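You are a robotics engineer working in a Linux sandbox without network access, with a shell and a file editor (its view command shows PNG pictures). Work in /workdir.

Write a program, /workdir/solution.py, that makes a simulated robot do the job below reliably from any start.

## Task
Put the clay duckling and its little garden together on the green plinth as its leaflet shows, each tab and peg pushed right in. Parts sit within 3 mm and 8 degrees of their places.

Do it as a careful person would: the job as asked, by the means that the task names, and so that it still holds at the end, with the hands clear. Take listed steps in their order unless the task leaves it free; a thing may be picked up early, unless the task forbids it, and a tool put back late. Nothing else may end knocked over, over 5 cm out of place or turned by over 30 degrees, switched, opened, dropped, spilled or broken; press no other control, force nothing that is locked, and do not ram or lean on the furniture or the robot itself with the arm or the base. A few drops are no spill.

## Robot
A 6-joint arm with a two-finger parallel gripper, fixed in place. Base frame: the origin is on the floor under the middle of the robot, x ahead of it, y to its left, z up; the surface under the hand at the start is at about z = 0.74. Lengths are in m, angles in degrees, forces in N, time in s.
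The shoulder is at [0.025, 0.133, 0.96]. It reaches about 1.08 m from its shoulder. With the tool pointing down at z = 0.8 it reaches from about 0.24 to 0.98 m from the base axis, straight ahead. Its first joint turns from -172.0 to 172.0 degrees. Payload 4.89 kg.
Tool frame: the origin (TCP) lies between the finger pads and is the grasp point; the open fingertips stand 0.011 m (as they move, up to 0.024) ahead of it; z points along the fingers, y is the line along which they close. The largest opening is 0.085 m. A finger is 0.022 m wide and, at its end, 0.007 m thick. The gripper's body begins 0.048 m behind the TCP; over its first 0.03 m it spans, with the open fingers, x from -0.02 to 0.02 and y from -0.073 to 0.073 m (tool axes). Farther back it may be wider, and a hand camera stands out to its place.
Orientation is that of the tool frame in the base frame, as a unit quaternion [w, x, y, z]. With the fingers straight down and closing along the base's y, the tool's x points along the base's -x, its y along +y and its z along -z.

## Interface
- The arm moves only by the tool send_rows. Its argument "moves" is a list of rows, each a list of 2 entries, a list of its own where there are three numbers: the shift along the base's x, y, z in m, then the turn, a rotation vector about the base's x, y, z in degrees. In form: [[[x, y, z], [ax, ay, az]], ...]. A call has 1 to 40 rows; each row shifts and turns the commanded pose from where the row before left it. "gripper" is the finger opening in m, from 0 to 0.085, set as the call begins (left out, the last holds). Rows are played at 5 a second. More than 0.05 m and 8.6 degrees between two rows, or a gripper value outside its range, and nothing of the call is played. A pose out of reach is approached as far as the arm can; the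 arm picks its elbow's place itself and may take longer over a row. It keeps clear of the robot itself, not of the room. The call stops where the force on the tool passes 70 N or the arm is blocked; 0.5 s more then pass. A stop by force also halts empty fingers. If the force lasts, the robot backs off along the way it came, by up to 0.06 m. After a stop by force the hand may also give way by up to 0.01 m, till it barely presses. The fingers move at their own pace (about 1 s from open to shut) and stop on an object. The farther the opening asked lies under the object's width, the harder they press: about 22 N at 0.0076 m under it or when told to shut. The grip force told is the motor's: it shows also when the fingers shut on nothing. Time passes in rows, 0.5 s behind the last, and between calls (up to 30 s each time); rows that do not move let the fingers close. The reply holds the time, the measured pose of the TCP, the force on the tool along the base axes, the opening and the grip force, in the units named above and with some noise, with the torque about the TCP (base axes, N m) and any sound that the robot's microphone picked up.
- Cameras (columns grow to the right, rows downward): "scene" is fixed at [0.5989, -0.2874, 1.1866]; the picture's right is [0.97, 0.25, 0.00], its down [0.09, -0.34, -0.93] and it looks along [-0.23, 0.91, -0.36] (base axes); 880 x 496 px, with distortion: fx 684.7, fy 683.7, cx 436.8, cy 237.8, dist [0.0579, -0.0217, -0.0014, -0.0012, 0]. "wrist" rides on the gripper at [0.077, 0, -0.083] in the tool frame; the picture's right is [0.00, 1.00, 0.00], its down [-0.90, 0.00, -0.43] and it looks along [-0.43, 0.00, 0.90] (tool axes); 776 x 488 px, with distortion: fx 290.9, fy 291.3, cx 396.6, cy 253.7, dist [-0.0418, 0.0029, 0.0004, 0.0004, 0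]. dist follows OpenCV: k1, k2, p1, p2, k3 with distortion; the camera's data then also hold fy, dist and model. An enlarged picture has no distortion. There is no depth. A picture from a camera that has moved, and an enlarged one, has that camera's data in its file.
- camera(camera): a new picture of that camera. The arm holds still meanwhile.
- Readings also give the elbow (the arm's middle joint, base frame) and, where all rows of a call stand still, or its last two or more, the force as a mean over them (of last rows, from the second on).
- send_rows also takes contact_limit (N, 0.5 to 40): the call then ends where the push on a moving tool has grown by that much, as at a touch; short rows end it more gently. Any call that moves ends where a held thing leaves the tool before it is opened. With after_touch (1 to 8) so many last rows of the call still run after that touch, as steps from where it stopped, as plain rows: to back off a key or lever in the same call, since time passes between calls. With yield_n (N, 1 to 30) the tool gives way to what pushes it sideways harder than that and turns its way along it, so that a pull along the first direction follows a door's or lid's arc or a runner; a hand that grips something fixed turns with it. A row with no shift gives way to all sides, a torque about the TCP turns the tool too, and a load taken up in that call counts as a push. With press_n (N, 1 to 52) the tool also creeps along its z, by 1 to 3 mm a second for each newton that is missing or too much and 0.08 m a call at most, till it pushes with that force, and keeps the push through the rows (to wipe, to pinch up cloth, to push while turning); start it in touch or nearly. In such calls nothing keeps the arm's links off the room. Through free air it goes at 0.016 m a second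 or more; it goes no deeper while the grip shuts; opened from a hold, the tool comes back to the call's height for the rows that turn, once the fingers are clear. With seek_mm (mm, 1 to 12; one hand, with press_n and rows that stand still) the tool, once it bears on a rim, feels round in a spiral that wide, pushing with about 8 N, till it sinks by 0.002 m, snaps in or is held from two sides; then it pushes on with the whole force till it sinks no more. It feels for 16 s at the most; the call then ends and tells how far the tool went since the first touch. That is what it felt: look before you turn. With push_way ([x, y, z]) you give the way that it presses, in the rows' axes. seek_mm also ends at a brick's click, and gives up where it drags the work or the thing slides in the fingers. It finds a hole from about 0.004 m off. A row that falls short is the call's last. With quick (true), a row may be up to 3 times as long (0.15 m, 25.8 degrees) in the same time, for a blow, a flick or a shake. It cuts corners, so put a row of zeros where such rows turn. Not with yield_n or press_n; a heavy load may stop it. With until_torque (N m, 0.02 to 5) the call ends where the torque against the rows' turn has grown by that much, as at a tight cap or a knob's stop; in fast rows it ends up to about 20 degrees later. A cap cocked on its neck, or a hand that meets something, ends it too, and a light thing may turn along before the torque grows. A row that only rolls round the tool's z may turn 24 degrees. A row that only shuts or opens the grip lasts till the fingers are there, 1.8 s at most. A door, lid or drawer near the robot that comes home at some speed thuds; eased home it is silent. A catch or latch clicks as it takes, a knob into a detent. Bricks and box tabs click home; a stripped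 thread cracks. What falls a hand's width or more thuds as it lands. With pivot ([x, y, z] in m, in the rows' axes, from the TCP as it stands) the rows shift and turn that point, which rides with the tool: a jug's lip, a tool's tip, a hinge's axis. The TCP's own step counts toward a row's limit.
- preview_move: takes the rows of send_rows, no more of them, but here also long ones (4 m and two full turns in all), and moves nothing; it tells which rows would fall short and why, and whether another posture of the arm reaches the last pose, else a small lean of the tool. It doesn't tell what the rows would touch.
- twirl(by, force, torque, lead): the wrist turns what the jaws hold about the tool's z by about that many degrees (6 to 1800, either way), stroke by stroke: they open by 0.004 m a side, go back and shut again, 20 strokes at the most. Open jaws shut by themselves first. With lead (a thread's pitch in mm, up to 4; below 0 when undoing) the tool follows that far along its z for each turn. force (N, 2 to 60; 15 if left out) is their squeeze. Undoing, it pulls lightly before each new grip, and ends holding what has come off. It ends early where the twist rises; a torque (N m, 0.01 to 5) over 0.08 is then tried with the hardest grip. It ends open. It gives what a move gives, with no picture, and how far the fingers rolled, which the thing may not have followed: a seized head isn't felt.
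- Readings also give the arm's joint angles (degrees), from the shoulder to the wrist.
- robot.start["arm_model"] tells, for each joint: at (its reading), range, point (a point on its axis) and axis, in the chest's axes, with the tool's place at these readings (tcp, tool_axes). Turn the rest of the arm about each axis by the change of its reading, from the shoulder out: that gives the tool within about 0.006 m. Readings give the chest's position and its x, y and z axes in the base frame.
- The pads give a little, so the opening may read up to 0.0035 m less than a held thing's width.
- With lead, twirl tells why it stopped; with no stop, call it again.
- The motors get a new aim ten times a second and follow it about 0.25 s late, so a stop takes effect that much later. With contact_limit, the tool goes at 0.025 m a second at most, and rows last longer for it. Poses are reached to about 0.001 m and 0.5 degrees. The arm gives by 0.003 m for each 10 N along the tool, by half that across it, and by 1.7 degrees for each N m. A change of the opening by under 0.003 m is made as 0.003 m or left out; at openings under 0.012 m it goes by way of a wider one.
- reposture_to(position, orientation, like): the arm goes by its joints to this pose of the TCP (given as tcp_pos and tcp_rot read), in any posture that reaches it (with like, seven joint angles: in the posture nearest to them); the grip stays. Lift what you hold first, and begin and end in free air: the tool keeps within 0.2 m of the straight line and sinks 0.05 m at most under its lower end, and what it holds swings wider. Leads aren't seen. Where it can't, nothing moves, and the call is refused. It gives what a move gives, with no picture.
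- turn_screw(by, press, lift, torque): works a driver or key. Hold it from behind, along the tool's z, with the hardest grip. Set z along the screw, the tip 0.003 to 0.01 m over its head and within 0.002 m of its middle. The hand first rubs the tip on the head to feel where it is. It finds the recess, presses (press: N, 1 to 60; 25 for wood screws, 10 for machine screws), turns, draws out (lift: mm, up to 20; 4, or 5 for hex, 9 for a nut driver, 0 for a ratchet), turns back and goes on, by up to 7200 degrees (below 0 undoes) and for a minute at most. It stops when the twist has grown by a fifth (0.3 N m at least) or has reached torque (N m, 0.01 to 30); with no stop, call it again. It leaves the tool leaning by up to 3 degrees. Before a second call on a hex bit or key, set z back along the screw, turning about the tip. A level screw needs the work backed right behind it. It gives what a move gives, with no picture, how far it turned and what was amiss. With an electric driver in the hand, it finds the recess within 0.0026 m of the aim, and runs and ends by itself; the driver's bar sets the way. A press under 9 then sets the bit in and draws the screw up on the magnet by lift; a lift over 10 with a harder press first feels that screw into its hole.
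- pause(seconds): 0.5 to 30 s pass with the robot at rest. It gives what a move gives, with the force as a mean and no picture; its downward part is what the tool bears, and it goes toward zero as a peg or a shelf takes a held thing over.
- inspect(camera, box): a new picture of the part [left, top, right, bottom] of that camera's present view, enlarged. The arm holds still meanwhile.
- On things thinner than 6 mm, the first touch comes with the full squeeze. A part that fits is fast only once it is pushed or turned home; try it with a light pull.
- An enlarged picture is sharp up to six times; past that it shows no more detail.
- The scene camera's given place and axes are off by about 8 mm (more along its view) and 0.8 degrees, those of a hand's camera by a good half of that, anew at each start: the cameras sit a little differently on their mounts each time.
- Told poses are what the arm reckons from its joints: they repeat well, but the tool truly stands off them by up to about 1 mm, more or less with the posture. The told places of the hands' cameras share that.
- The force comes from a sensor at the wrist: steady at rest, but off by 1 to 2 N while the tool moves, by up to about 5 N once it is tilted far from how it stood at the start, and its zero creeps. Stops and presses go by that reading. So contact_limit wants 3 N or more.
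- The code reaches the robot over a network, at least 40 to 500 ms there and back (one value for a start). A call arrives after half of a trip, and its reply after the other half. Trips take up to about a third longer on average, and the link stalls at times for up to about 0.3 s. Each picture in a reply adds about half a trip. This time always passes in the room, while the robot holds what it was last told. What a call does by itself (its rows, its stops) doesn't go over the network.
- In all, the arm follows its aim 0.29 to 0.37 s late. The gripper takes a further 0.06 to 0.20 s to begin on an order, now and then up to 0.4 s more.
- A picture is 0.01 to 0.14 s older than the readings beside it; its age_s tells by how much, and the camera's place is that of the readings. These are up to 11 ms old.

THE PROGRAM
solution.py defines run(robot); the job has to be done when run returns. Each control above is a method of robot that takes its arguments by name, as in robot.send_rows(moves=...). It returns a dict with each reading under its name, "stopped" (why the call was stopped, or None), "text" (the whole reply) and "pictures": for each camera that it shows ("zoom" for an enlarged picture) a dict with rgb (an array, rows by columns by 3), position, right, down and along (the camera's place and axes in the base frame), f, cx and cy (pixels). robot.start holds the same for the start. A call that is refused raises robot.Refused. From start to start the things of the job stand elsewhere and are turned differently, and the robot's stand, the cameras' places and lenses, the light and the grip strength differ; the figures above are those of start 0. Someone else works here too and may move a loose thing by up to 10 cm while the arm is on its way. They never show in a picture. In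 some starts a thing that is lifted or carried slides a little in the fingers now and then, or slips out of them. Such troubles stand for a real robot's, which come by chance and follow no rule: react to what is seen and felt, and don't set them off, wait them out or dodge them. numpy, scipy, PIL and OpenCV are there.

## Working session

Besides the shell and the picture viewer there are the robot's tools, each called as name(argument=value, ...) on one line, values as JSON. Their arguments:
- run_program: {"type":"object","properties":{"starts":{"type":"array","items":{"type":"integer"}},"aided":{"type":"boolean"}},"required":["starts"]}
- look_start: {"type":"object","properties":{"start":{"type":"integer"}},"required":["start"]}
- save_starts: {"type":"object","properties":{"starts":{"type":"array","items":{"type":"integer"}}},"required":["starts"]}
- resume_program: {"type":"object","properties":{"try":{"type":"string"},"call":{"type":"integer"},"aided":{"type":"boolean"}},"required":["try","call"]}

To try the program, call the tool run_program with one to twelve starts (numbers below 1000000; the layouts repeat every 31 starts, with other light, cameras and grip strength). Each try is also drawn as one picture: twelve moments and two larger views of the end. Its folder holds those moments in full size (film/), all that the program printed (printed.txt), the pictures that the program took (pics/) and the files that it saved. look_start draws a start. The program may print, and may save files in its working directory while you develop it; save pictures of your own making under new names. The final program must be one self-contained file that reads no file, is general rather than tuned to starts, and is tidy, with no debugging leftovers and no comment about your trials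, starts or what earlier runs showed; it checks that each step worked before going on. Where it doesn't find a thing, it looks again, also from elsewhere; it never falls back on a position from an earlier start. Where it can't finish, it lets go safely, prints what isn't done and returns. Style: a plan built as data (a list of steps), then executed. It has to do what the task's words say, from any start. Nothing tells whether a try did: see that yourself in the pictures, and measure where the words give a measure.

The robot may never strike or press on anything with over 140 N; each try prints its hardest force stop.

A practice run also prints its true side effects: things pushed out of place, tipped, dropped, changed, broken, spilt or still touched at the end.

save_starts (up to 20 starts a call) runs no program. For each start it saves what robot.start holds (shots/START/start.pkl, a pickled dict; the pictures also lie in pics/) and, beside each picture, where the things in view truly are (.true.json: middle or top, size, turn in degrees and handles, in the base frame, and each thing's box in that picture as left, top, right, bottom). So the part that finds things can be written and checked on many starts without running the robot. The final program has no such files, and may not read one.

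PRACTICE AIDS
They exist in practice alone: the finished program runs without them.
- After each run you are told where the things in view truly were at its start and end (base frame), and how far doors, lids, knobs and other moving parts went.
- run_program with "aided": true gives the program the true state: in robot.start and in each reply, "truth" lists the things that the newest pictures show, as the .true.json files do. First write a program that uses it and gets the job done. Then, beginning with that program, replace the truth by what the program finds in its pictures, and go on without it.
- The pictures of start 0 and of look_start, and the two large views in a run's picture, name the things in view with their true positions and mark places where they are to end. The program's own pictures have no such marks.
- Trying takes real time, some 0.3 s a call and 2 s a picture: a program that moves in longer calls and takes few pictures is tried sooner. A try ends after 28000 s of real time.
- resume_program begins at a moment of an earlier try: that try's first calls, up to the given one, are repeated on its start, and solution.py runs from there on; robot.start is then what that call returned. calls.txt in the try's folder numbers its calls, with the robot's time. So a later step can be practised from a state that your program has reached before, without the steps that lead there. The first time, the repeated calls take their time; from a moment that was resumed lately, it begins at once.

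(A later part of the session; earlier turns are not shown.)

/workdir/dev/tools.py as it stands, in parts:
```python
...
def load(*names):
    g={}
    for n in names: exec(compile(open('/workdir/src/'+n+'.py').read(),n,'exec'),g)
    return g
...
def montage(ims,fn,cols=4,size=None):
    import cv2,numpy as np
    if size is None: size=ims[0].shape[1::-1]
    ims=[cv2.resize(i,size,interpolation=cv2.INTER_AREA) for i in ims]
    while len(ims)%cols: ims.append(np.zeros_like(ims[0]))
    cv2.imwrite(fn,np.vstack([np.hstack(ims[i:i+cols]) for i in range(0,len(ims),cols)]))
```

```bash
cd /workdir && cat dev/tools.py dev/params.py dev/exp_base.py dev/fitparts.py
```

```text
import sys,os,pickle,glob
def load(*names):
    g={}
    for n in names: exec(compile(open('/workdir/src/'+n+'.py').read(),n,'exec'),g)
    return g
def draw(g,view,items,crop=None,scale=1,raw=False):
    import cv2,numpy as np
    im=np.clip(view.rgb[:,:,::-1],0,255).astype(np.uint8).copy()
    if scale!=1: im=cv2.resize(im,None,fx=scale,fy=scale,interpolation=cv2.INTER_LINEAR)
    for shape,T in items:
        l=g['contour'](shape,T,view,300)
        off,sure=g['seek_edges'](view,l,3)
        for p,s in zip(l.pixels,sure):
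            cv2.circle(im,tuple(np.round(((p+.5)*scale-.5)*16).astype(int).tolist()),16,(0,255,0) if s>0.2 else (255,0,255),-1,cv2.LINE_AA,4)
    return im
def montage(ims,fn,cols=4,size=None):
    import cv2,numpy as np
    if size is None: size=ims[0].shape[1::-1]
    ims=[cv2.resize(i,size,interpolation=cv2.INTER_AREA) for i in ims]
    while len(ims)%cols: ims.append(np.zeros_like(ims[0]))
    cv2.imwrite(fn,np.vstack([np.hstack(ims[i:i+cols]) for i in range(0,len(ims),cols)]))
# parametric shapes for measuring
def rrect(w,d,r,z,n=7):
    out=[]
    for k,(sx,sy) in enumerate(((1,1),(-1,1),(-1,-1),(1,-1))):
        a=np.radians(np.linspace(90*k,90*k+90,n))
        out.append(np.c_[sx*(w/2-r)+r*np.cos(a),sy*(d/2-r)+r*np.sin(a),np.full(n,z)])
    return np.vstack(out)
def m_plinth(p):
    w,d,r,h,py,pw,pt,top,ch,tw,tt,hx,hy,fx,fy,fa,tx,ty,hr,sw,st=p
    pieces=[('green',np.vstack([rrect(w,d,r,0),rrect(w,d,r,h)])),('wood',prism((pw,pt,h),(pw,pt,top-ch),(tw,tt,top))+[0,py,0])]
    marks=[('dark',circle(x,y,h,hr),Z) for x,y in((-hx,hy),(hx,hy),(tx,ty))]
    marks+=[('dark',apply(shift([s*fx,fy,h])@turn(Z,s*fa),slot(sw,st)),Z) for s in(-1,1)]
    marks+=[('green',rrect(w,d,r,h),Z)]
    return pieces,marks
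P0={'plinth':[154,116,15,23,8,10,6,123,4,6,2,56,-29,17,-25,17,58,42,3,9.5,5.5]}
def tab(L,w=9,t=4,ch=3.5,tw=5.4,tt=1.6): return ('wood',prism((tw,tt,0),(w,t,ch),(w,t,L)))
def peg(L,r=2.5,ch=3.5,tr=1.): return ('wood',lathe([(tr,0),(r,ch),(r,L)],12))
def m_foot(p):
    L,w,t,ch,tw,tt=p[:6]; q=p[6:]
    return [tab(L+3,w,t,ch,tw,tt),('orange',blob([0,q[0],q[1]],q[2:5])),('orange',blob([0,q[5],q[6]],q[7:10])),
      ('orange',blob([q[10],q[11],q[12]],q[13:16])),('orange',blob([-q[10],q[11],q[12]],q[13:16])),('orange',blob([0,q[16],q[17]],q[18:21]))],[]
P0['foot']=[12,9,4,3.5,5.4,1.6, 4,18,6.8,6.5,6, -3,18,8,8,6, 6.5,-9,16.5,5,5,4.5, -10.5,16.5,5,5,4.5]
def m_wing(p):
    L,w,t,ch,tw,tt=p[:6]; q=p[6:]
    return [tab(L+2,w,t,ch,tw,tt),('white',blob([0,0,q[0]],q[1:4])),('white',blob([0,0,q[4]],q[5:8],60)),
      ('white',blob([q[8],0,q[9]],q[10:13],60)),('white',blob([-q[8],0,q[9]],q[10:13],60))],[]
P0['wing']=[16,9,4,3.5,5.4,1.6, 28.5,11.3,6.5,13.5, 40.5,3.8,3,5.5, 7.5,37.5,3.5,3,5.5]
def prof(zs,rs): return list(zip(rs,zs))
TZ=np.array([0,.04,.12,.25,.4,.6,.8,.92,.98,1])
def m_tail(p):
    L,w,t,ch,tw,tt=p[:6]; z0,z1=p[6:8]
    return [tab(L+2,w,t,ch,tw,tt),('white',lathe(prof(z0+(z1-z0)*TZ,p[8:])))],[]
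P0['tail']=[16,9,4,3.5,5.4,1.6, 15.5,39, 2,4,6,7.3,7.4,6.2,4.2,3,1.8,.8]
def m_beak(p):
    L,w,t,ch,tw,tt=p[:6]; z0,z1,k=p[6:9]
    return [tab(L+2,w,t,ch,tw,tt),('yellow',lathe(prof(z0+(z1-z0)*BZ,p[9:]))*[1,k,1])],[]
BZ=np.array([0,.04,.12,.25,.4,.6,.8,.92,1])
P0['beak']=[13,9,4,3.5,5.4,1.6, 13,31,.63, 3,5,7.3,9,9.5,9,7.5,5,2]
def m_egg(p):
    return [peg(p[0]+1,*p[1:4]),('mint',lathe([(p[4],p[0]),(p[5],p[6]),(p[7],p[8]),(p[9],p[10]),(p[11],p[12]),(p[13],p[14])]))],[]
P0['egg']=[12,2.5,3.5,1, 6,9.5,15, 11,23, 9,32, 5.5,38, 2,40]
def m_toadstool(p):
    return [peg(p[0]+1,*p[1:4]),('white',lathe([(p[4],p[0]),(p[5],p[6]),(p[7],p[9]+1)])),('red',lathe([(p[8],p[9]),(p[10],p[11]),(p[12],p[13]),(p[14],p[15]),(p[16],p[17])]))],[]
P0['toadstool']=[12,2.5,3.5,1, 5.5,6.5,16,5.5, 12,31, 13.5,34, 11.5,40, 7,44, 2,45]
def m_tulip(p):
    return [peg(p[0]+1,*p[1:4]),('leaf',lathe([(p[4],p[0]),(p[5],p[6]),(p[7],p[8])])),('leaf',lathe([(p[9],p[0]+1),(p[9],p[11]+1)],12)),('purple',lathe([(p[10],p[11]),(p[12],p[13]),(p[14],p[15]),(p[16],p[17]),(p[18],p[19])]))],[]
P0['tulip']=[12,2.5,3.5,1, 5,6,13.5,3,16.5, 2.7, 3,37, 7.5,41, 9,46, 8,52, 5,56]
def m_bobble(p):
    return [peg(p[0]+2,*p[1:4]),('pink',blob([0,0,p[4]],[p[5],p[5],p[6]],240))],[]
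P0['bobble']=[7,2.5,3.5,1, 15.5,8.5,8.5]
def ballcut(r,zc,lo,hi,n=15):
    a=np.linspace(np.arcsin((lo-zc)/r),np.arcsin((hi-zc)/r),n)
    return lathe(list(zip(r*np.cos(a),zc+r*np.sin(a))),40)
def sock(az,el,at): return shift(at)@turn(Z,az+90)@turn(X,90-el)
def m_body(p):
    r,zc,h,sw,st,we,wz,te,tz,ww,wt,be,br,bq=p; c=np.array([0,0,zc])
    marks=[('dark',slot(sw,st)+[0,0,h],Z),('dark',slot(sw,st),-Z)]
    marks+=[('dark',*on_ball(slot(ww,wt),sock(az,el,[0,0,z]),c,r)) for az,el,z in((0,we,wz),(180,we,wz),(90,te,tz))]
    marks+=[('belly',*on_ball(circle(0,0,0,1)*[br,bq,1],sock(-90,be,c),c,r))]
    return [('white',ballcut(r,zc,0,h))],marks
P0['body']=[26.5,21,46,10.8,6.8,35,21,40,21,9.8,4.8,-5,10,10]
def m_head(p):
    r,zc,h,sw,st,we,wz,ww,wt,ea,ee,er=p; c=np.array([0,0,zc])
    marks=[('dark',slot(sw,st)+[0,0,h],Z),('dark',slot(sw,st),-Z),('dark',*on_ball(slot(ww,wt),sock(-90,we,[0,0,wz]),c,r))]
    marks+=[('dark',*on_ball(circle(0,0,0,er,8),sock(-90+s*ea,ee,c),c,r+.5)) for s in(-1,1)]
    return [('white',ballcut(r,zc,0,h))],marks
P0['head']=[20.5,17,36,10.8,6.8,0,17,9.8,4.8,27,25,1.9]
def m_collar(p):
    r0,r1,z1,r2,h,sw,st=p[:7]; q=p[7:]
    return [('blue',lathe([(r0,0),(r1,z1),(r2,h)],32)),('blue',blob([0,q[0],q[1]],q[2:5],60))]+[('blue',blob([s*q[5],q[6],q[1]],q[7:10],60)) for s in(-1,1)],[('dark',slot(sw,st)+[0,0,h],Z),('dark',slot(sw,st),-Z)]
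P0['collar']=[17,19,5,17,10,10.8,6.8, -20.5,5,3,3,3, 7.5,-20.5,6,3.5,4]
def m_hat(p):
    return [('red',lathe([(p[0],0),(p[1],p[2]),(p[3],p[4])],32)),('yellow',lathe([(p[5],p[4]-1),(p[5],p[6])],32)),('red',lathe([(p[7],p[4]-1),(p[8],p[9]),(p[10],p[11]),(p[12],p[13])],32))],[('dark',circle(0,0,p[13],p[14]),Z)]
P0['hat']=[21,22,2,21,4, 14.8,8, 14.3,14,18,12.5,21.5,9,23,2.9]
MAIN=dict(foot='orange',wing='white',tail='white',beak='yellow',egg='mint',toadstool='red',tulip='purple',bobble='pink',body='white',head='white',collar='blue',hat='red')
class DevPart:
    def __init__(s,name,p):
        s.name=name; s.paint=MAIN[name]; s.shape=Shape(*globals()['m_'+name](np.array(p,float)))
        sp=list(s.shape.speckle(300))
        for paint,line,nor in s.shape.marks:
            c=line.mean(0); pts=np.vstack([c,(line[::len(line)//4]+c)/2]); k=len(pts)
            sp=[np.vstack([sp[0],pts]),np.vstack([sp[1],np.tile(unit(nor.mean(0)),(k,1))]),np.r_[sp[2],[PAINT_NAMES.index(paint)]*k],np.r_[sp[3],[50e-6/k*2]*k]]
        s.spots=sp
    def turn_between(s,A,B):
        if s.name in('egg','toadstool','tulip','bobble','hat'): return angle(A[:3,2],B[:3,2])
        if s.name in('wing','tail','beak'): return min(turn_between(A,B),turn_between(A,B@turn(Z,180)))
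        return turn_between(A,B)
GRID=np.array([(align(Z,d)@turn(Z,a))[:3,:3] for d in ball_points(170) for a in range(0,360,18)])
UPRIGHT=np.array([turn(Z,a)[:3,:3] for a in range(0,360,5)])
import pickle,time,os,subprocess
def real(): return float(subprocess.check_output(['date','+%s.%N']))
class Arm:
    def __init__(s,robot): s.r=robot; s.note(robot.start)
    def note(s,l):
        s.l=l; w,x,y,z=l['tcp_rot']; s.T=pose(Rotation.from_quat([x,y,z,w]).as_matrix(),l['tcp_pos']); return l
    def rows(s,path,rest=0,**k):
        rows=[[list((b-a)[:3,3]),list(np.degrees(rotvec(b[:3,:3]@a[:3,:3].T)))] for a,b in zip([s.T]+path,path)]+[[[0,0,0],[0,0,0]]]*rest
        while rows:
            l=s.note(s.r.send_rows(moves=rows[:40],**k)); rows=rows[40:]
            if l['stopped']: break
        return l
    def line(s,T,step=.03,tag='',**k):
        A=s.T; d=(T-A)[:3,3]; rv=rotvec(T[:3,:3]@A[:3,:3].T)
        n=max(1,int(np.ceil(max(np.linalg.norm(d)/step,np.degrees(np.linalg.norm(rv))/8))))
        l=s.rows([pose(Rotation.from_rotvec(rv*t).as_matrix()@A[:3,:3],A[:3,3]+d*t) for t in np.arange(1,n+1)/n],**k); s.say('line '+tag,T); return l
    def swing(s,T,**k):
        q0,q1=joints_for(s.T),joints_for(T); assert spare_range(q1)>-3,q1
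        for n in range(1,300):
            P=[s.T]+[posture(q0+(q1-q0)*t)[0] for t in np.arange(1,n)/n]+[T]
            if all(np.linalg.norm((a-b)[:3,3])<.045 and turn_between(a,b)<8.3 for a,b in zip(P,P[1:])): break
        l=s.rows(P[1:],**k); s.say('swing',T); return l
    def say(s,tag,T=None):
        l=s.l; T=s.T if T is None else T
        print(tag,'t',l['t'],'z',l['tcp_pos'][2],'err',((s.T-T)[:3,3]*1e3).round(1),np.degrees(rotvec(s.T[:3,:3]@T[:3,:3].T)).round(2),'F',l['force'],'M',l['wrist_torque'],'open',l['opening'],l['finger_force'],l['stopped'],{k:v for k,v in l.items() if k not in STD})
    def grip(s,w): s.note(s.r.send_rows(moves=[[[0,0,0],[0,0,0]]],gripper=w)); s.say('grip')
STD={'stopped','text','t','tcp_pos','tcp_rot','force','wrist_torque','opening','finger_force','joint angles','elbow',"joints allow a turn about the tool's z of",'chest position','chest axes','truth','pictures'}
def zoom(robot,cam,camT,point,half):
    p=robot.start['pictures'][cam] if cam in robot.start['pictures'] else dict(f={'wrist':290.9,'scene':684.7}[cam],cx={'wrist':396.6,'scene':436.8}[cam],cy={'wrist':253.7,'scene':237.8}[cam])
    l=apply(inv(camT),point); u=l[:2]/l[2]*p['f']+[p['cx'],p['cy']]; h=half/l[2]*p['f']
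    return robot.inspect(camera=cam,box=np.clip([u[0]-h,u[1]-h,u[0]+h,u[1]+h],0,{'wrist':[776,488],'scene':[880,496]}[cam]*2).tolist())['pictures']['zoom']
def tool(at,z,y):
    z=unit(z); y=unit(y-z*(z@y)); return pose(np.c_[np.cross(y,z),y,z],at)
SCENE0=pose(np.array([[0.9682,0.2503,0],[0.0889,-0.3439,-0.9348],[-0.234,0.905,-0.3552]]).T,[0.5989,-0.2874,1.1866])
import sys,time; sys.path.insert(0,'/workdir/dev')
from tools import *
g=load('a_head','b0_paint','b_shape','d_vision','e_search'); exec(open('/workdir/dev/params.py').read(),g); globals().update(g)
import json
np.set_printoptions(precision=2,suppress=True,linewidth=200)
V=pickle.load(open('/workdir/runs/006_start0/views.pkl','rb'))
mount=pickle.load(open('/workdir/dev/mount0.pkl','rb'))
TH=json.load(open('/workdir/shots/0/pics/000_scene.true.json'))['things']
def verts(m): return np.vstack([c for _,c in m[0]]+[l for _,l,_ in m[1]])*MM
def shapefit(name,p,groups,poses,reaches=(2,1.5,1,.7,.5,.4),prior=.25,bbox=None,vs=.25):
    mk=g['m_'+name]; p=np.array(p,float); p0=p.copy(); nv=sum(map(len,groups)); ng=len(groups)
    for reach in reaches:
        S=Shape(*mk(p)); data=[]
        for k,(views,T) in enumerate(zip(groups,poses)):
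            for v in views:
                l=contour(S,T,v,300); px=pixel_size(v,T[:3,3]); off,sure=seek_edges(v,l,reach*MM/px); data.append((k,v,l,off,sure,px,v.pose.copy()))
                if not hasattr(v,'p0'): v.p0=v.pose.copy()
        def res(x):
            dp=x[6*ng+3*nv:]; m=mk(p+dp); vv=verts(m); r=[]; e=[]
            for j,(k,v,l,off,sure,px,P) in enumerate(data):
                d=x[6*ng+3*j:6*ng+3*j+3]; v.pose=shift(d*MM)@P
                a,b=vv[S.ends[l.edge].T]; u=v.project(apply(poses[k]@nudge(x[6*k:6*k+6]*[MM,MM,MM,.02,.02,.02]),a+l.share[:,None]*(b-a)))
                q=(((u-l.pixels)*l.normals).sum(1)-off)*px/MM; c=reach*.25
                r.append(np.sign(q)*c*np.sqrt(np.log1p((q/c)**2))*np.sqrt(sure)); e.append((v.pose-v.p0)[:3,3]/MM*.4/vs)
            if bbox is not None: e.append((np.ptp(np.vstack([c for _,c in m[0]]),axis=0)-bbox)*1.0)
            return np.concatenate(r+e+[(p+dp-p0)*prior,x[:6*ng]*.02])
        r=least_squares(res,np.zeros(6*ng+3*nv+len(p)),max_nfev=8,diff_step=None,method='lm' if 0 else 'trf')
        x=r.x; res(x); p=p+x[6*ng+3*nv:]
        poses=[T@nudge(x[6*k:6*k+6]*[MM,MM,MM,.02,.02,.02]) for k,T in enumerate(poses)]
    print(name,'med',np.median(abs(r.fun)).round(3),p.round(1).tolist(),np.ptp(Shape(*mk(p)).points,axis=0)*1000)
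    return p,poses
if __name__=='__main__':
  out={}; ims=[]
  for name in sys.argv[1:]:
    part=DevPart(name,P0[name]); groups=[];poses=[]
    for k,t in enumerate(TH):
        if t['name'].split()[-1]!=name and not(name=='egg' and 'egg' in t['name']): continue
        views=[View(v['pic'],mount) for v in V if v['name']==t['name']+str(k)]
        t0=time.time()
        c=search(part,views,np.array(t['centre'])+[0,0,.008*(t['tilt']<5 and name in('egg','toadstool','bobble'))],UPRIGHT if t['tilt']<5 else GRID); t1=time.time()
        fs=sorted([fit(part.shape,T,views,(4,3,2,1.5,1)) for T in c],key=lambda f:-f.score)
        T=fs[0].pose; print(name,np.array([f.score for f in fs]),round(t1-t0,2),round(time.time()-t1,2))
        groups.append(views); poses.append(T); size=np.array(t['size'])*1000
    p,poses=shapefit(name,P0[name],groups,poses,bbox=size)
    S=Shape(*g['m_'+name](p))
    for views,T in zip(groups,poses):
        print('   mid',apply(T,S.middle)*1000,'tilt',angle(T[:3,2],Z).round(1),'yaw x',bearing(T[:3,0]).round(1),'z',bearing(T[:3,2]).round(1),'low',(apply(T,S.points)[:,2].min()*1000).round(1),'up in part',T[2,:3])
        ims+=[draw(g,v,[(S,T)])[:,144:632] for v in views[:3]]
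    pickle.dump((p,poses),open(f'/workdir/dev/fit_{name}.pkl','wb'))
  montage(ims,'/tmp/a.png',5,(400,400))
```

```bash
cd /workdir && ls runs/005_start0 runs/005_start0/pics runs/008_start0 runs/008_start0/pics runs/006_start0; cat shots/0/pics/000_scene.true.json | head -c 3000; echo; cat runs/008_start0/printed.txt | cut -c1-260
```

```text
runs/005_start0:
calls.txt
film
film.png
leaf0.png
leaf1.png
leaf2.png
leaf3.png
leaf4.png
leaf5.png
leaf6.png
leaf7.png
pics
printed.txt
solution.py

runs/005_start0/pics:
000_scene.json
000_scene.png
000_wrist.json
000_wrist.png
002_zoom.json
002_zoom.png
003_zoom.json
003_zoom.png
004_zoom.json
004_zoom.png
005_zoom.json
005_zoom.png
006_zoom.json
006_zoom.png
007_zoom.json
007_zoom.png
010_wrist.json
010_wrist.png
011_zoom.json
011_zoom.png
012_zoom.json
012_zoom.png

runs/006_start0:
calls.txt
film
film.png
pics
printed.txt
solution.py
views.pkl

runs/008_start0:
calls.txt
film
film.png
out.pkl
pics
printed.txt
solution.py

runs/008_start0/pics:
000_scene.json
000_scene.png
000_wrist.json
000_wrist.png
003_zoom.json
003_zoom.png
004_zoom.json
004_zoom.png
007_zoom.json
007_zoom.png
008_zoom.json
008_zoom.png
010_zoom.json
010_zoom.png
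011_zoom.json
011_zoom.png
014_zoom.json
014_zoom.png
015_zoom.json
015_zoom.png
019_zoom.json
019_zoom.png
021_zoom.json
021_zoom.png
022_zoom.json
022_zoom.png
032_zoom.json
032_zoom.png
033_zoom.json
033_zoom.png
039_zoom.json
039_zoom.png
040_zoom.json
040_zoom.png
065_zoom.json
065_zoom.png
{"time_s": 0.0, "things": [{"name": "green plinth", "centre": [0.46, 0.582, 0.802], "size": [0.154, 0.116, 0.123], "yaw": -44.0, "tilt": 0, "foot_top_z": [0.74, 0.863], "box": [437, 221, 557, 335]}, {"name": "duckling foot", "centre": [0.161, 0.567, 0.748], "size": [0.023, 0.026, 0.024], "yaw": 44.0, "tilt": 47, "foot_top_z": [0.728, 0.768], "box": [293, 272, 308, 289]}, {"name": "duckling foot", "centre": [0.363, 0.532, 0.748], "size": [0.023, 0.026, 0.024], "yaw": -175.0, "tilt": 44, "foot_top_z": [0.73, 0.765], "box": [414, 298, 430, 315]}, {"name": "clay toadstool", "centre": [0.495, 0.694, 0.762], "size": [0.027, 0.027, 0.045], "yaw": -17.0, "tilt": 1, "foot_top_z": [0.74, 0.785], "box": [522, 248, 540, 275]}, {"name": "clay tulip", "centre": [0.455, 0.853, 0.747], "size": [0.018, 0.018, 0.056], "yaw": -157.0, "tilt": 86, "foot_top_z": [0.735, 0.759], "box": [511, 223, 525, 240]}, {"name": "egg ornament", "centre": [0.435, 0.768, 0.76], "size": [0.022, 0.022, 0.04], "yaw": -144.0, "tilt": 0, "foot_top_z": [0.74, 0.78], "box": [494, 232, 507, 248]}, {"name": "duckling body", "centre": [0.363, 0.427, 0.763], "size": [0.053, 0.053, 0.046], "yaw": -88.0, "tilt": 0, "foot_top_z": [0.74, 0.786], "box": [376, 312, 419, 357]}, {"name": "duckling wing", "centre": [0.218, 0.555, 0.746], "size": [0.023, 0.013, 0.046], "yaw": -28.0, "tilt": 83, "foot_top_z": [0.733, 0.758], "box": [316, 286, 344, 296]}, {"name": "duckling wing", "centre": [0.376, 0.829, 0.746], "size": [0.023, 0.013, 0.046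], "yaw": 129.0, "tilt": 83, "foot_top_z": [0.733, 0.758], "box": [466, 229, 486, 239]}, {"name": "duckling tail", "centre": [0.295, 0.747, 0.746], "size": [0.015, 0.015, 0.039], "yaw": 77.0, "tilt": 76, "foot_top_z": [0.734, 0.758], "box": [414, 243, 427, 250]}, {"name": "bow collar", "centre": [0.687, 0.46, 0.745], "size": [0.038, 0.043, 0.01], "yaw": 59.0, "tilt": 0, "foot_top_z": [0.74, 0.75], "box": [647, 355, 687, 380]}, {"name": "duckling head", "centre": [0.529, 0.471, 0.758], "size": [0.043, 0.041, 0.036], "yaw": 77.0, "tilt": 0, "foot_top_z": [0.74, 0.776], "box": [517, 320, 552, 355]}, {"name": "duckling beak", "centre": [0.587, 0.537, 0.745], "size": [0.019, 0.012, 0.031], "yaw": 45.0, "tilt": 77, "foot_top_z": [0.735, 0.755], "box": [575, 322, 594, 333]}, {"name": "duckling hat", "centre": [0.591, 0.345, 0.751], "size": [0.044, 0.044, 0.023], "yaw": -173.0, "tilt": 0, "foot_top_z": [0.74, 0.763], "box": [557, 392, 598, 428]}, {"name": "hat bobble", "centre": [0.569, 0.629, 0.752], "size": [0.017, 0.017, 0.024], "yaw": -154.0, "tilt": 0, "foot_top_z": [0.74, 0.764], "box": [569, 283, 582, 298]}, {"name": "carousel bunny", "centre": [0.623, 0.237, 0.786], "size": [0.037, 0.019, 0.073], "yaw": -45.0, "tilt": 0, "foot_top_z": [0.749, 0.822], "box": [594, 414, 629, 477]}]}
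swing t 2.8 z 0.9803 err [-0.3 -0.4  0.3] [0.14 0.18 0.05] F [-0.4, -0.2, -0.3] M [0.03, -0.05, 0.01] open 0.0853 0.1 None {}
grip t 3.9 z 0.9803 err [0. 0. 0.] [0. 0. 0.] F [-0.3, 0.2, -0.2] M [-0.01, -0.05, 0.02] open 0.0853 0.0 None {'mean force': [-0.22, 0.25, -0.1]}
grip t 6.6 z 0.9803 err [0. 0. 0.] [0. 0. 0.] F [-0.3, 0.4, -0.1] M [-0.03, -0.05, 0.02] open 0.0505 0.0 None {'mean force': [-0.24, 0.23, -0.15]}
grip t 9.0 z 0.9803 err [0. 0. 0.] [0. 0. 0.] F [-0.3, 0.0, -0.2] M [0.01, -0.04, 0.01] open 0.0252 0.0 None {'mean force': [-0.26, 0.25, -0.21]}
grip t 11.7 z 0.9803 err [0. 0. 0.] [0. 0. 0.] F [-0.3, 0.4, -0.1] M [-0.03, -0.05, 0.02] open 0.0 16.6 None {'mean force': [-0.26, 0.24, -0.2]}
grip t 14.4 z 0.9803 err [0. 0. 0.] [0. 0. 0.] F [-0.2, 0.1, -0.3] M [0.01, -0.04, 0.02] open 0.0249 0.0 None {'mean force': [-0.29, 0.23, -0.2]}
swing t 17.5 z 0.9799 err [ 0.  -0.3 -0.1] [ 0.1   0.13 -0.13] F [0.0, 0.4, 0.2] M [-0.06, 0.02, 0.01] open 0.0249 0.1 None {}
swing t 19.6 z 0.88 err [-0.4  0.6  0. ] [ 0.1   0.13 -0.24] F [0.1, 0.1, 0.2] M [-0.02, 0.01, 0.01] open 0.0249 0.1 None {}
real 26.723305225372314
swing t 24.6 z 0.9413 err [-1.1  0.3 -0.2] [-0.02 -0.26  0.18] F [0.1, 0.6, -0.2] M [-0.07, 0.02, 0.01] open 0.0447 0.1 None {}
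line  t 26.4 z 0.8213 err [ 1.7 -0.5 -0.2] [ 0.04 -0.11  0.18] F [0.1, 0.0, 0.6] M [0.03, 0.01, 0.0] open 0.0447 0.0 None {}
line  t 27.9 z 0.7918 err [-0.3  0.2  0.3] [-0.11 -0.04 -0.33] F [0.1, 0.1, 0.1] M [-0.02, 0.0, 0.02] open 0.0447 0.1 None {}
line  t 29.0 z 0.7921 err [-0.1  0.   0.6] [0.47 0.07 0.18] F [0.1, 0.1, 0.0] M [-0.01, 0.0, 0.01] open 0.0447 0.1 None {}
grip t 30.5 z 0.7917 err [0. 0. 0.] [0. 0. 0.] F [0.0, 0.3, 1.7] M [-0.03, 0.0, 0.0] open 0.0264 21.5 None {'mean force': [-0.06, 0.23, 0.77]}
grip t 31.6 z 0.7917 err [0. 0. 0.] [0. 0. 0.] F [-0.1, 0.4, 1.8] M [-0.03, -0.03, 0.0] open 0.0264 21.6 None {'mean force': [0.08, 0.36, 1.74]}
line  t 33.2 z 0.8311 err [-0.6 -0.3 -0.4] [-0.18  0.42  0.18] F [-0.3, -0.3, -0.8] M [0.07, -0.05, 0.0] open 0.0264 22.2 None {}
line  t 35.9 z 0.9312 err [ 0.5  0.  -0.3] [ 0.    0.   -0.33] F [0.4, 0.0, -0.1] M [0.01, 0.07, 0.0] open 0.0264 21.9 None {}
line  t 37.8 z 0.9336 err [ 0.2 -0.3  0.5] [-0.19 -0.45  0.18] F [0.1, 0.6, 0.2] M [-0.09, 0.01, -0.01] open 0.0264 21.7 None {}
line  t 39.5 z 0.8188 err [ 0.1  0.3 -0.3] [ 0.3  -0.12  0.18] F [-0.1, -0.2, 0.2] M [0.03, -0.04, 0.01] open 0.0264 21.8 None {}
line  t 40.6 z 0.8178 err [-0.   0.1  0.7] [ 0.08  0.41 -0.33] F [0.5, -0.4, 0.3] M [0.08, 0.06, 0.02] open 0.0264 21.5 None {}
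line 2.0 t 43.1 z 0.815 err [-0.2  0.1 -0.1] [-0.27 -0.24  0.18] F [0.1, 0.1, 0.3] M [0.0, 0.01, 0.02] open 0.0264 21.6 None {'mean force': [0.33, 0.08, 0.26]}
line 0.5 t 44.5 z 0.8139 err [-0.   0.   0.3] [ 0.26 -0.02  0.18] F [0.0, 0.3, 0.2] M [-0.02, -0.02, 0.02] open 0.0264 21.5 None {'mean force': [0.08, 0.28, 0.21]}
line -1.0 t 46.0 z 0.8117 err [-0.   0.1 -0.4] [-0.34  0.23 -0.33] F [0.3, 0.1, 0.0] M [-0.01, 0.05, 0.01] open 0.0264 21.9 None {'mean force': [0.12, 0.18, 0.12]}
line -2.5 t 47.5 z 0.8106 err [-0.2  0.2  0. ] [ 0.26 -0.02  0.18] F [-0.9, 0.6, 0.0] M [0.0, 0.04, 0.01] open 0.0264 22.2 None {'mean force': [-0.61, 0.47, -0.15]}
line -4.0 t 49.1 z 0.8098 err [-0.5  0.1  0.7] [0.11 0.04 0.18] F [-1.6, 3.0, 1.6] M [0.1, 0.09, 0.0] open 0.0264 21.9 None {'mean force': [-1.55, 2.91, 1.84]}
line -5.5 t 50.6 z 0.8075 err [-0.2  0.5 -0.1] [-0.04  0.11 -0.33] F [-3.1, 2.7, 1.7] M [0.16, 0.13, 0.0] open 0.0264 21.4 None {'mean force': [-3.17, 2.71, 1.82]}
line -7.0 t 52.0 z 0.8061 err [-0.3  0.2  0. ] [ 0.26 -0.02  0.28] F [-4.9, 5.1, 2.3] M [0.12, 0.1, 0.01] open 0.0264 21.7 None {'mean force': [-4.73, 4.58, 2.95]}
line -8.5 t 53.5 z 0.805 err [-0.2  0.1  0.4] [ 0.17  0.19 -0.18] F [-4.5, 4.7, 2.7] M [0.14, 0.11, 0.0] open 0.0264 21.7 None {'mean force': [-4.34, 4.63, 2.79]}
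line -10.0 t 55.0 z 0.8032 err [-0.3  0.5  0.1] [-0.17 -0.19 -0.08] F [-5.2, 5.4, 2.3] M [0.15, 0.19, 0.0] open 0.0264 21.6 None {'mean force': [-5.1, 5.11, 2.67]}
line -11.5 t 56.5 z 0.8022 err [ 0.1 -0.2  0.6] [-0.15  0.06  0.03] F [-5.2, 5.2, 4.3] M [0.25, 0.16, -0.01] open 0.0264 21.2 None {'mean force': [-5.15, 5.27, 3.86]}
line -13.0 t 58.0 z 0.8022 err [ 0.3 -0.4  2.1] [0.17 0.19 0.03] F [-5.0, 2.5, 9.2] M [0.1, 0.17, 0.0] open 0.0264 21.8 None {'mean force': [-5.35, 2.56, 9.21]}
line -14.5 t 59.5 z 0.8016 err [1.3 0.2 3. ] [-0.08 -0.41  0.03] F [-4.2, 0.0, 14.4] M [-0.02, 0.12, -0.01] open 0.0264 22.5 None {'mean force': [-4.88, -0.12, 14.73]}
line -16.0 t 61.0 z 0.7982 err [ 0.9 -0.7  1.1] [ 0.07 -0.47  0.03] F [-1.3, 0.4, 17.3] M [-0.04, 0.05, 0.02] open 0.0264 21.8 None {'mean force': [-1.39, 0.13, 17.5]}
line -17.5 t 62.5 z 0.7959 err [-0.   0.4  0.3] [-0.34  0.23  0.03] F [-2.8, -0.2, 17.6] M [-0.01, 0.06, 0.0] open 0.0264 22.2 None {'mean force': [-2.74, -0.14, 17.67]}
line  t 64.0 z 0.7959 err [ 0.  0. -1.] [0. 0. 0.] F [-1.7, 0.6, 14.3] M [0.0, 0.05, 0.0] open 0.0264 21.5 None {'mean force': [-1.8, 0.57, 14.48]}
line  t 65.5 z 0.7959 err [ 0.  0. -2.] [0. 0. 0.] F [-0.8, 1.6, 9.9] M [0.03, 0.06, -0.01] open 0.0264 21.7 None {'mean force': [-0.96, 1.58, 10.17]}
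line  t 67.0 z 0.7959 err [ 0.  0. -2.] [-0.04  0.11 -0.  ] F [-0.2, 2.6, 5.8] M [0.07, 0.0, 0.0] open 0.0264 22.2 None {'mean force': [-0.15, 2.63, 5.9]}
grip t 68.9 z 0.7959 err [0. 0. 0.] [0. 0. 0.] F [0.2, 0.4, 0.2] M [-0.02, 0.01, 0.0] open 0.0452 0.1 None {'mean force': [0.04, 0.28, 0.09]}
line  t 70.2 z 0.8425 err [-1.1 -1.3 -3.4] [ 0.04 -0.11  0.  ] F [0.3, 0.0, -0.1] M [0.01, 0.05, 0.0] open 0.0452 0.0 None {}
real 69.1491265296936
```

View /workdir/start0/pics/000_scene.png

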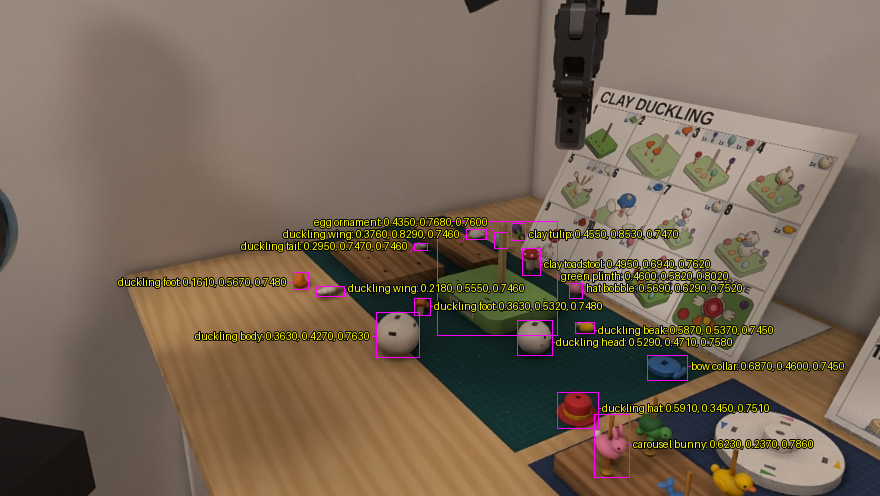

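View /workdir/start0/pics/000_wrist.png

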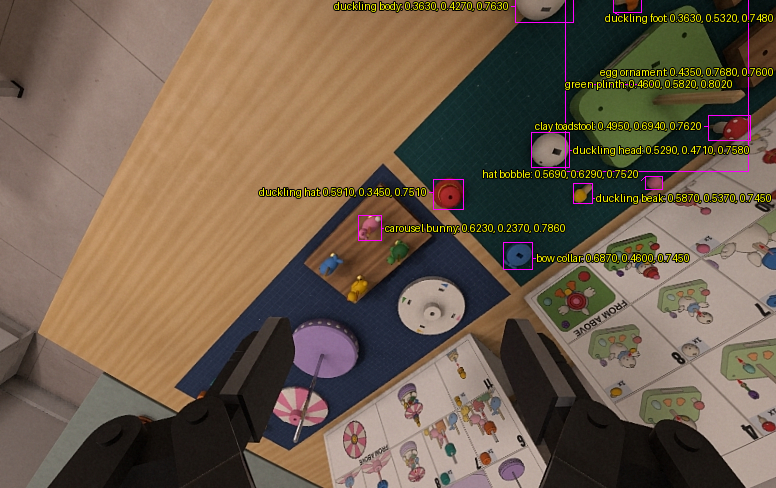

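```bash
cd /workdir && cat > /tmp/m.py <<'E'
import sys; sys.path.insert(0,'/workdir/dev')
from tools import *
import cv2,numpy as np
ims=[cv2.imread(f'runs/005_start0/leaf{k}.png') for k in range(8)]
print([i.shape for i in ims])
montage(ims[:6],'/tmp/a.png',3,(660,372))
ims=[]
for s in range(16):
    p=pickle.load(open(f'shots/{s}/start.pkl','rb'))['pictures']
    im=p['scene']['rgb'][:,:,::-1].copy(); cv2.putText(im,str(s),(10,40),0,1.5,(0,255,255),3); ims.append(im)
montage(ims,'/tmp/b.png',4,(500,282))
ims=[]
for s in range(16):
    p=pickle.load(open(f'shots/{s}/start.pkl','rb'))['pictures']
    im=p['wrist']['rgb'][:,:,::-1].copy(); cv2.putText(im,str(s),(10,40),0,1.5,(0,255,255),3); ims.append(im)
montage(ims,'/tmp/c.png',4,(500,314))
E
python3 /tmp/m.py
```

```text
[(487, 776, 3), (487, 776, 3), (487, 776, 3), (487, 776, 3), (487, 776, 3), (487, 776, 3), (487, 776, 3), (487, 776, 3)]
```

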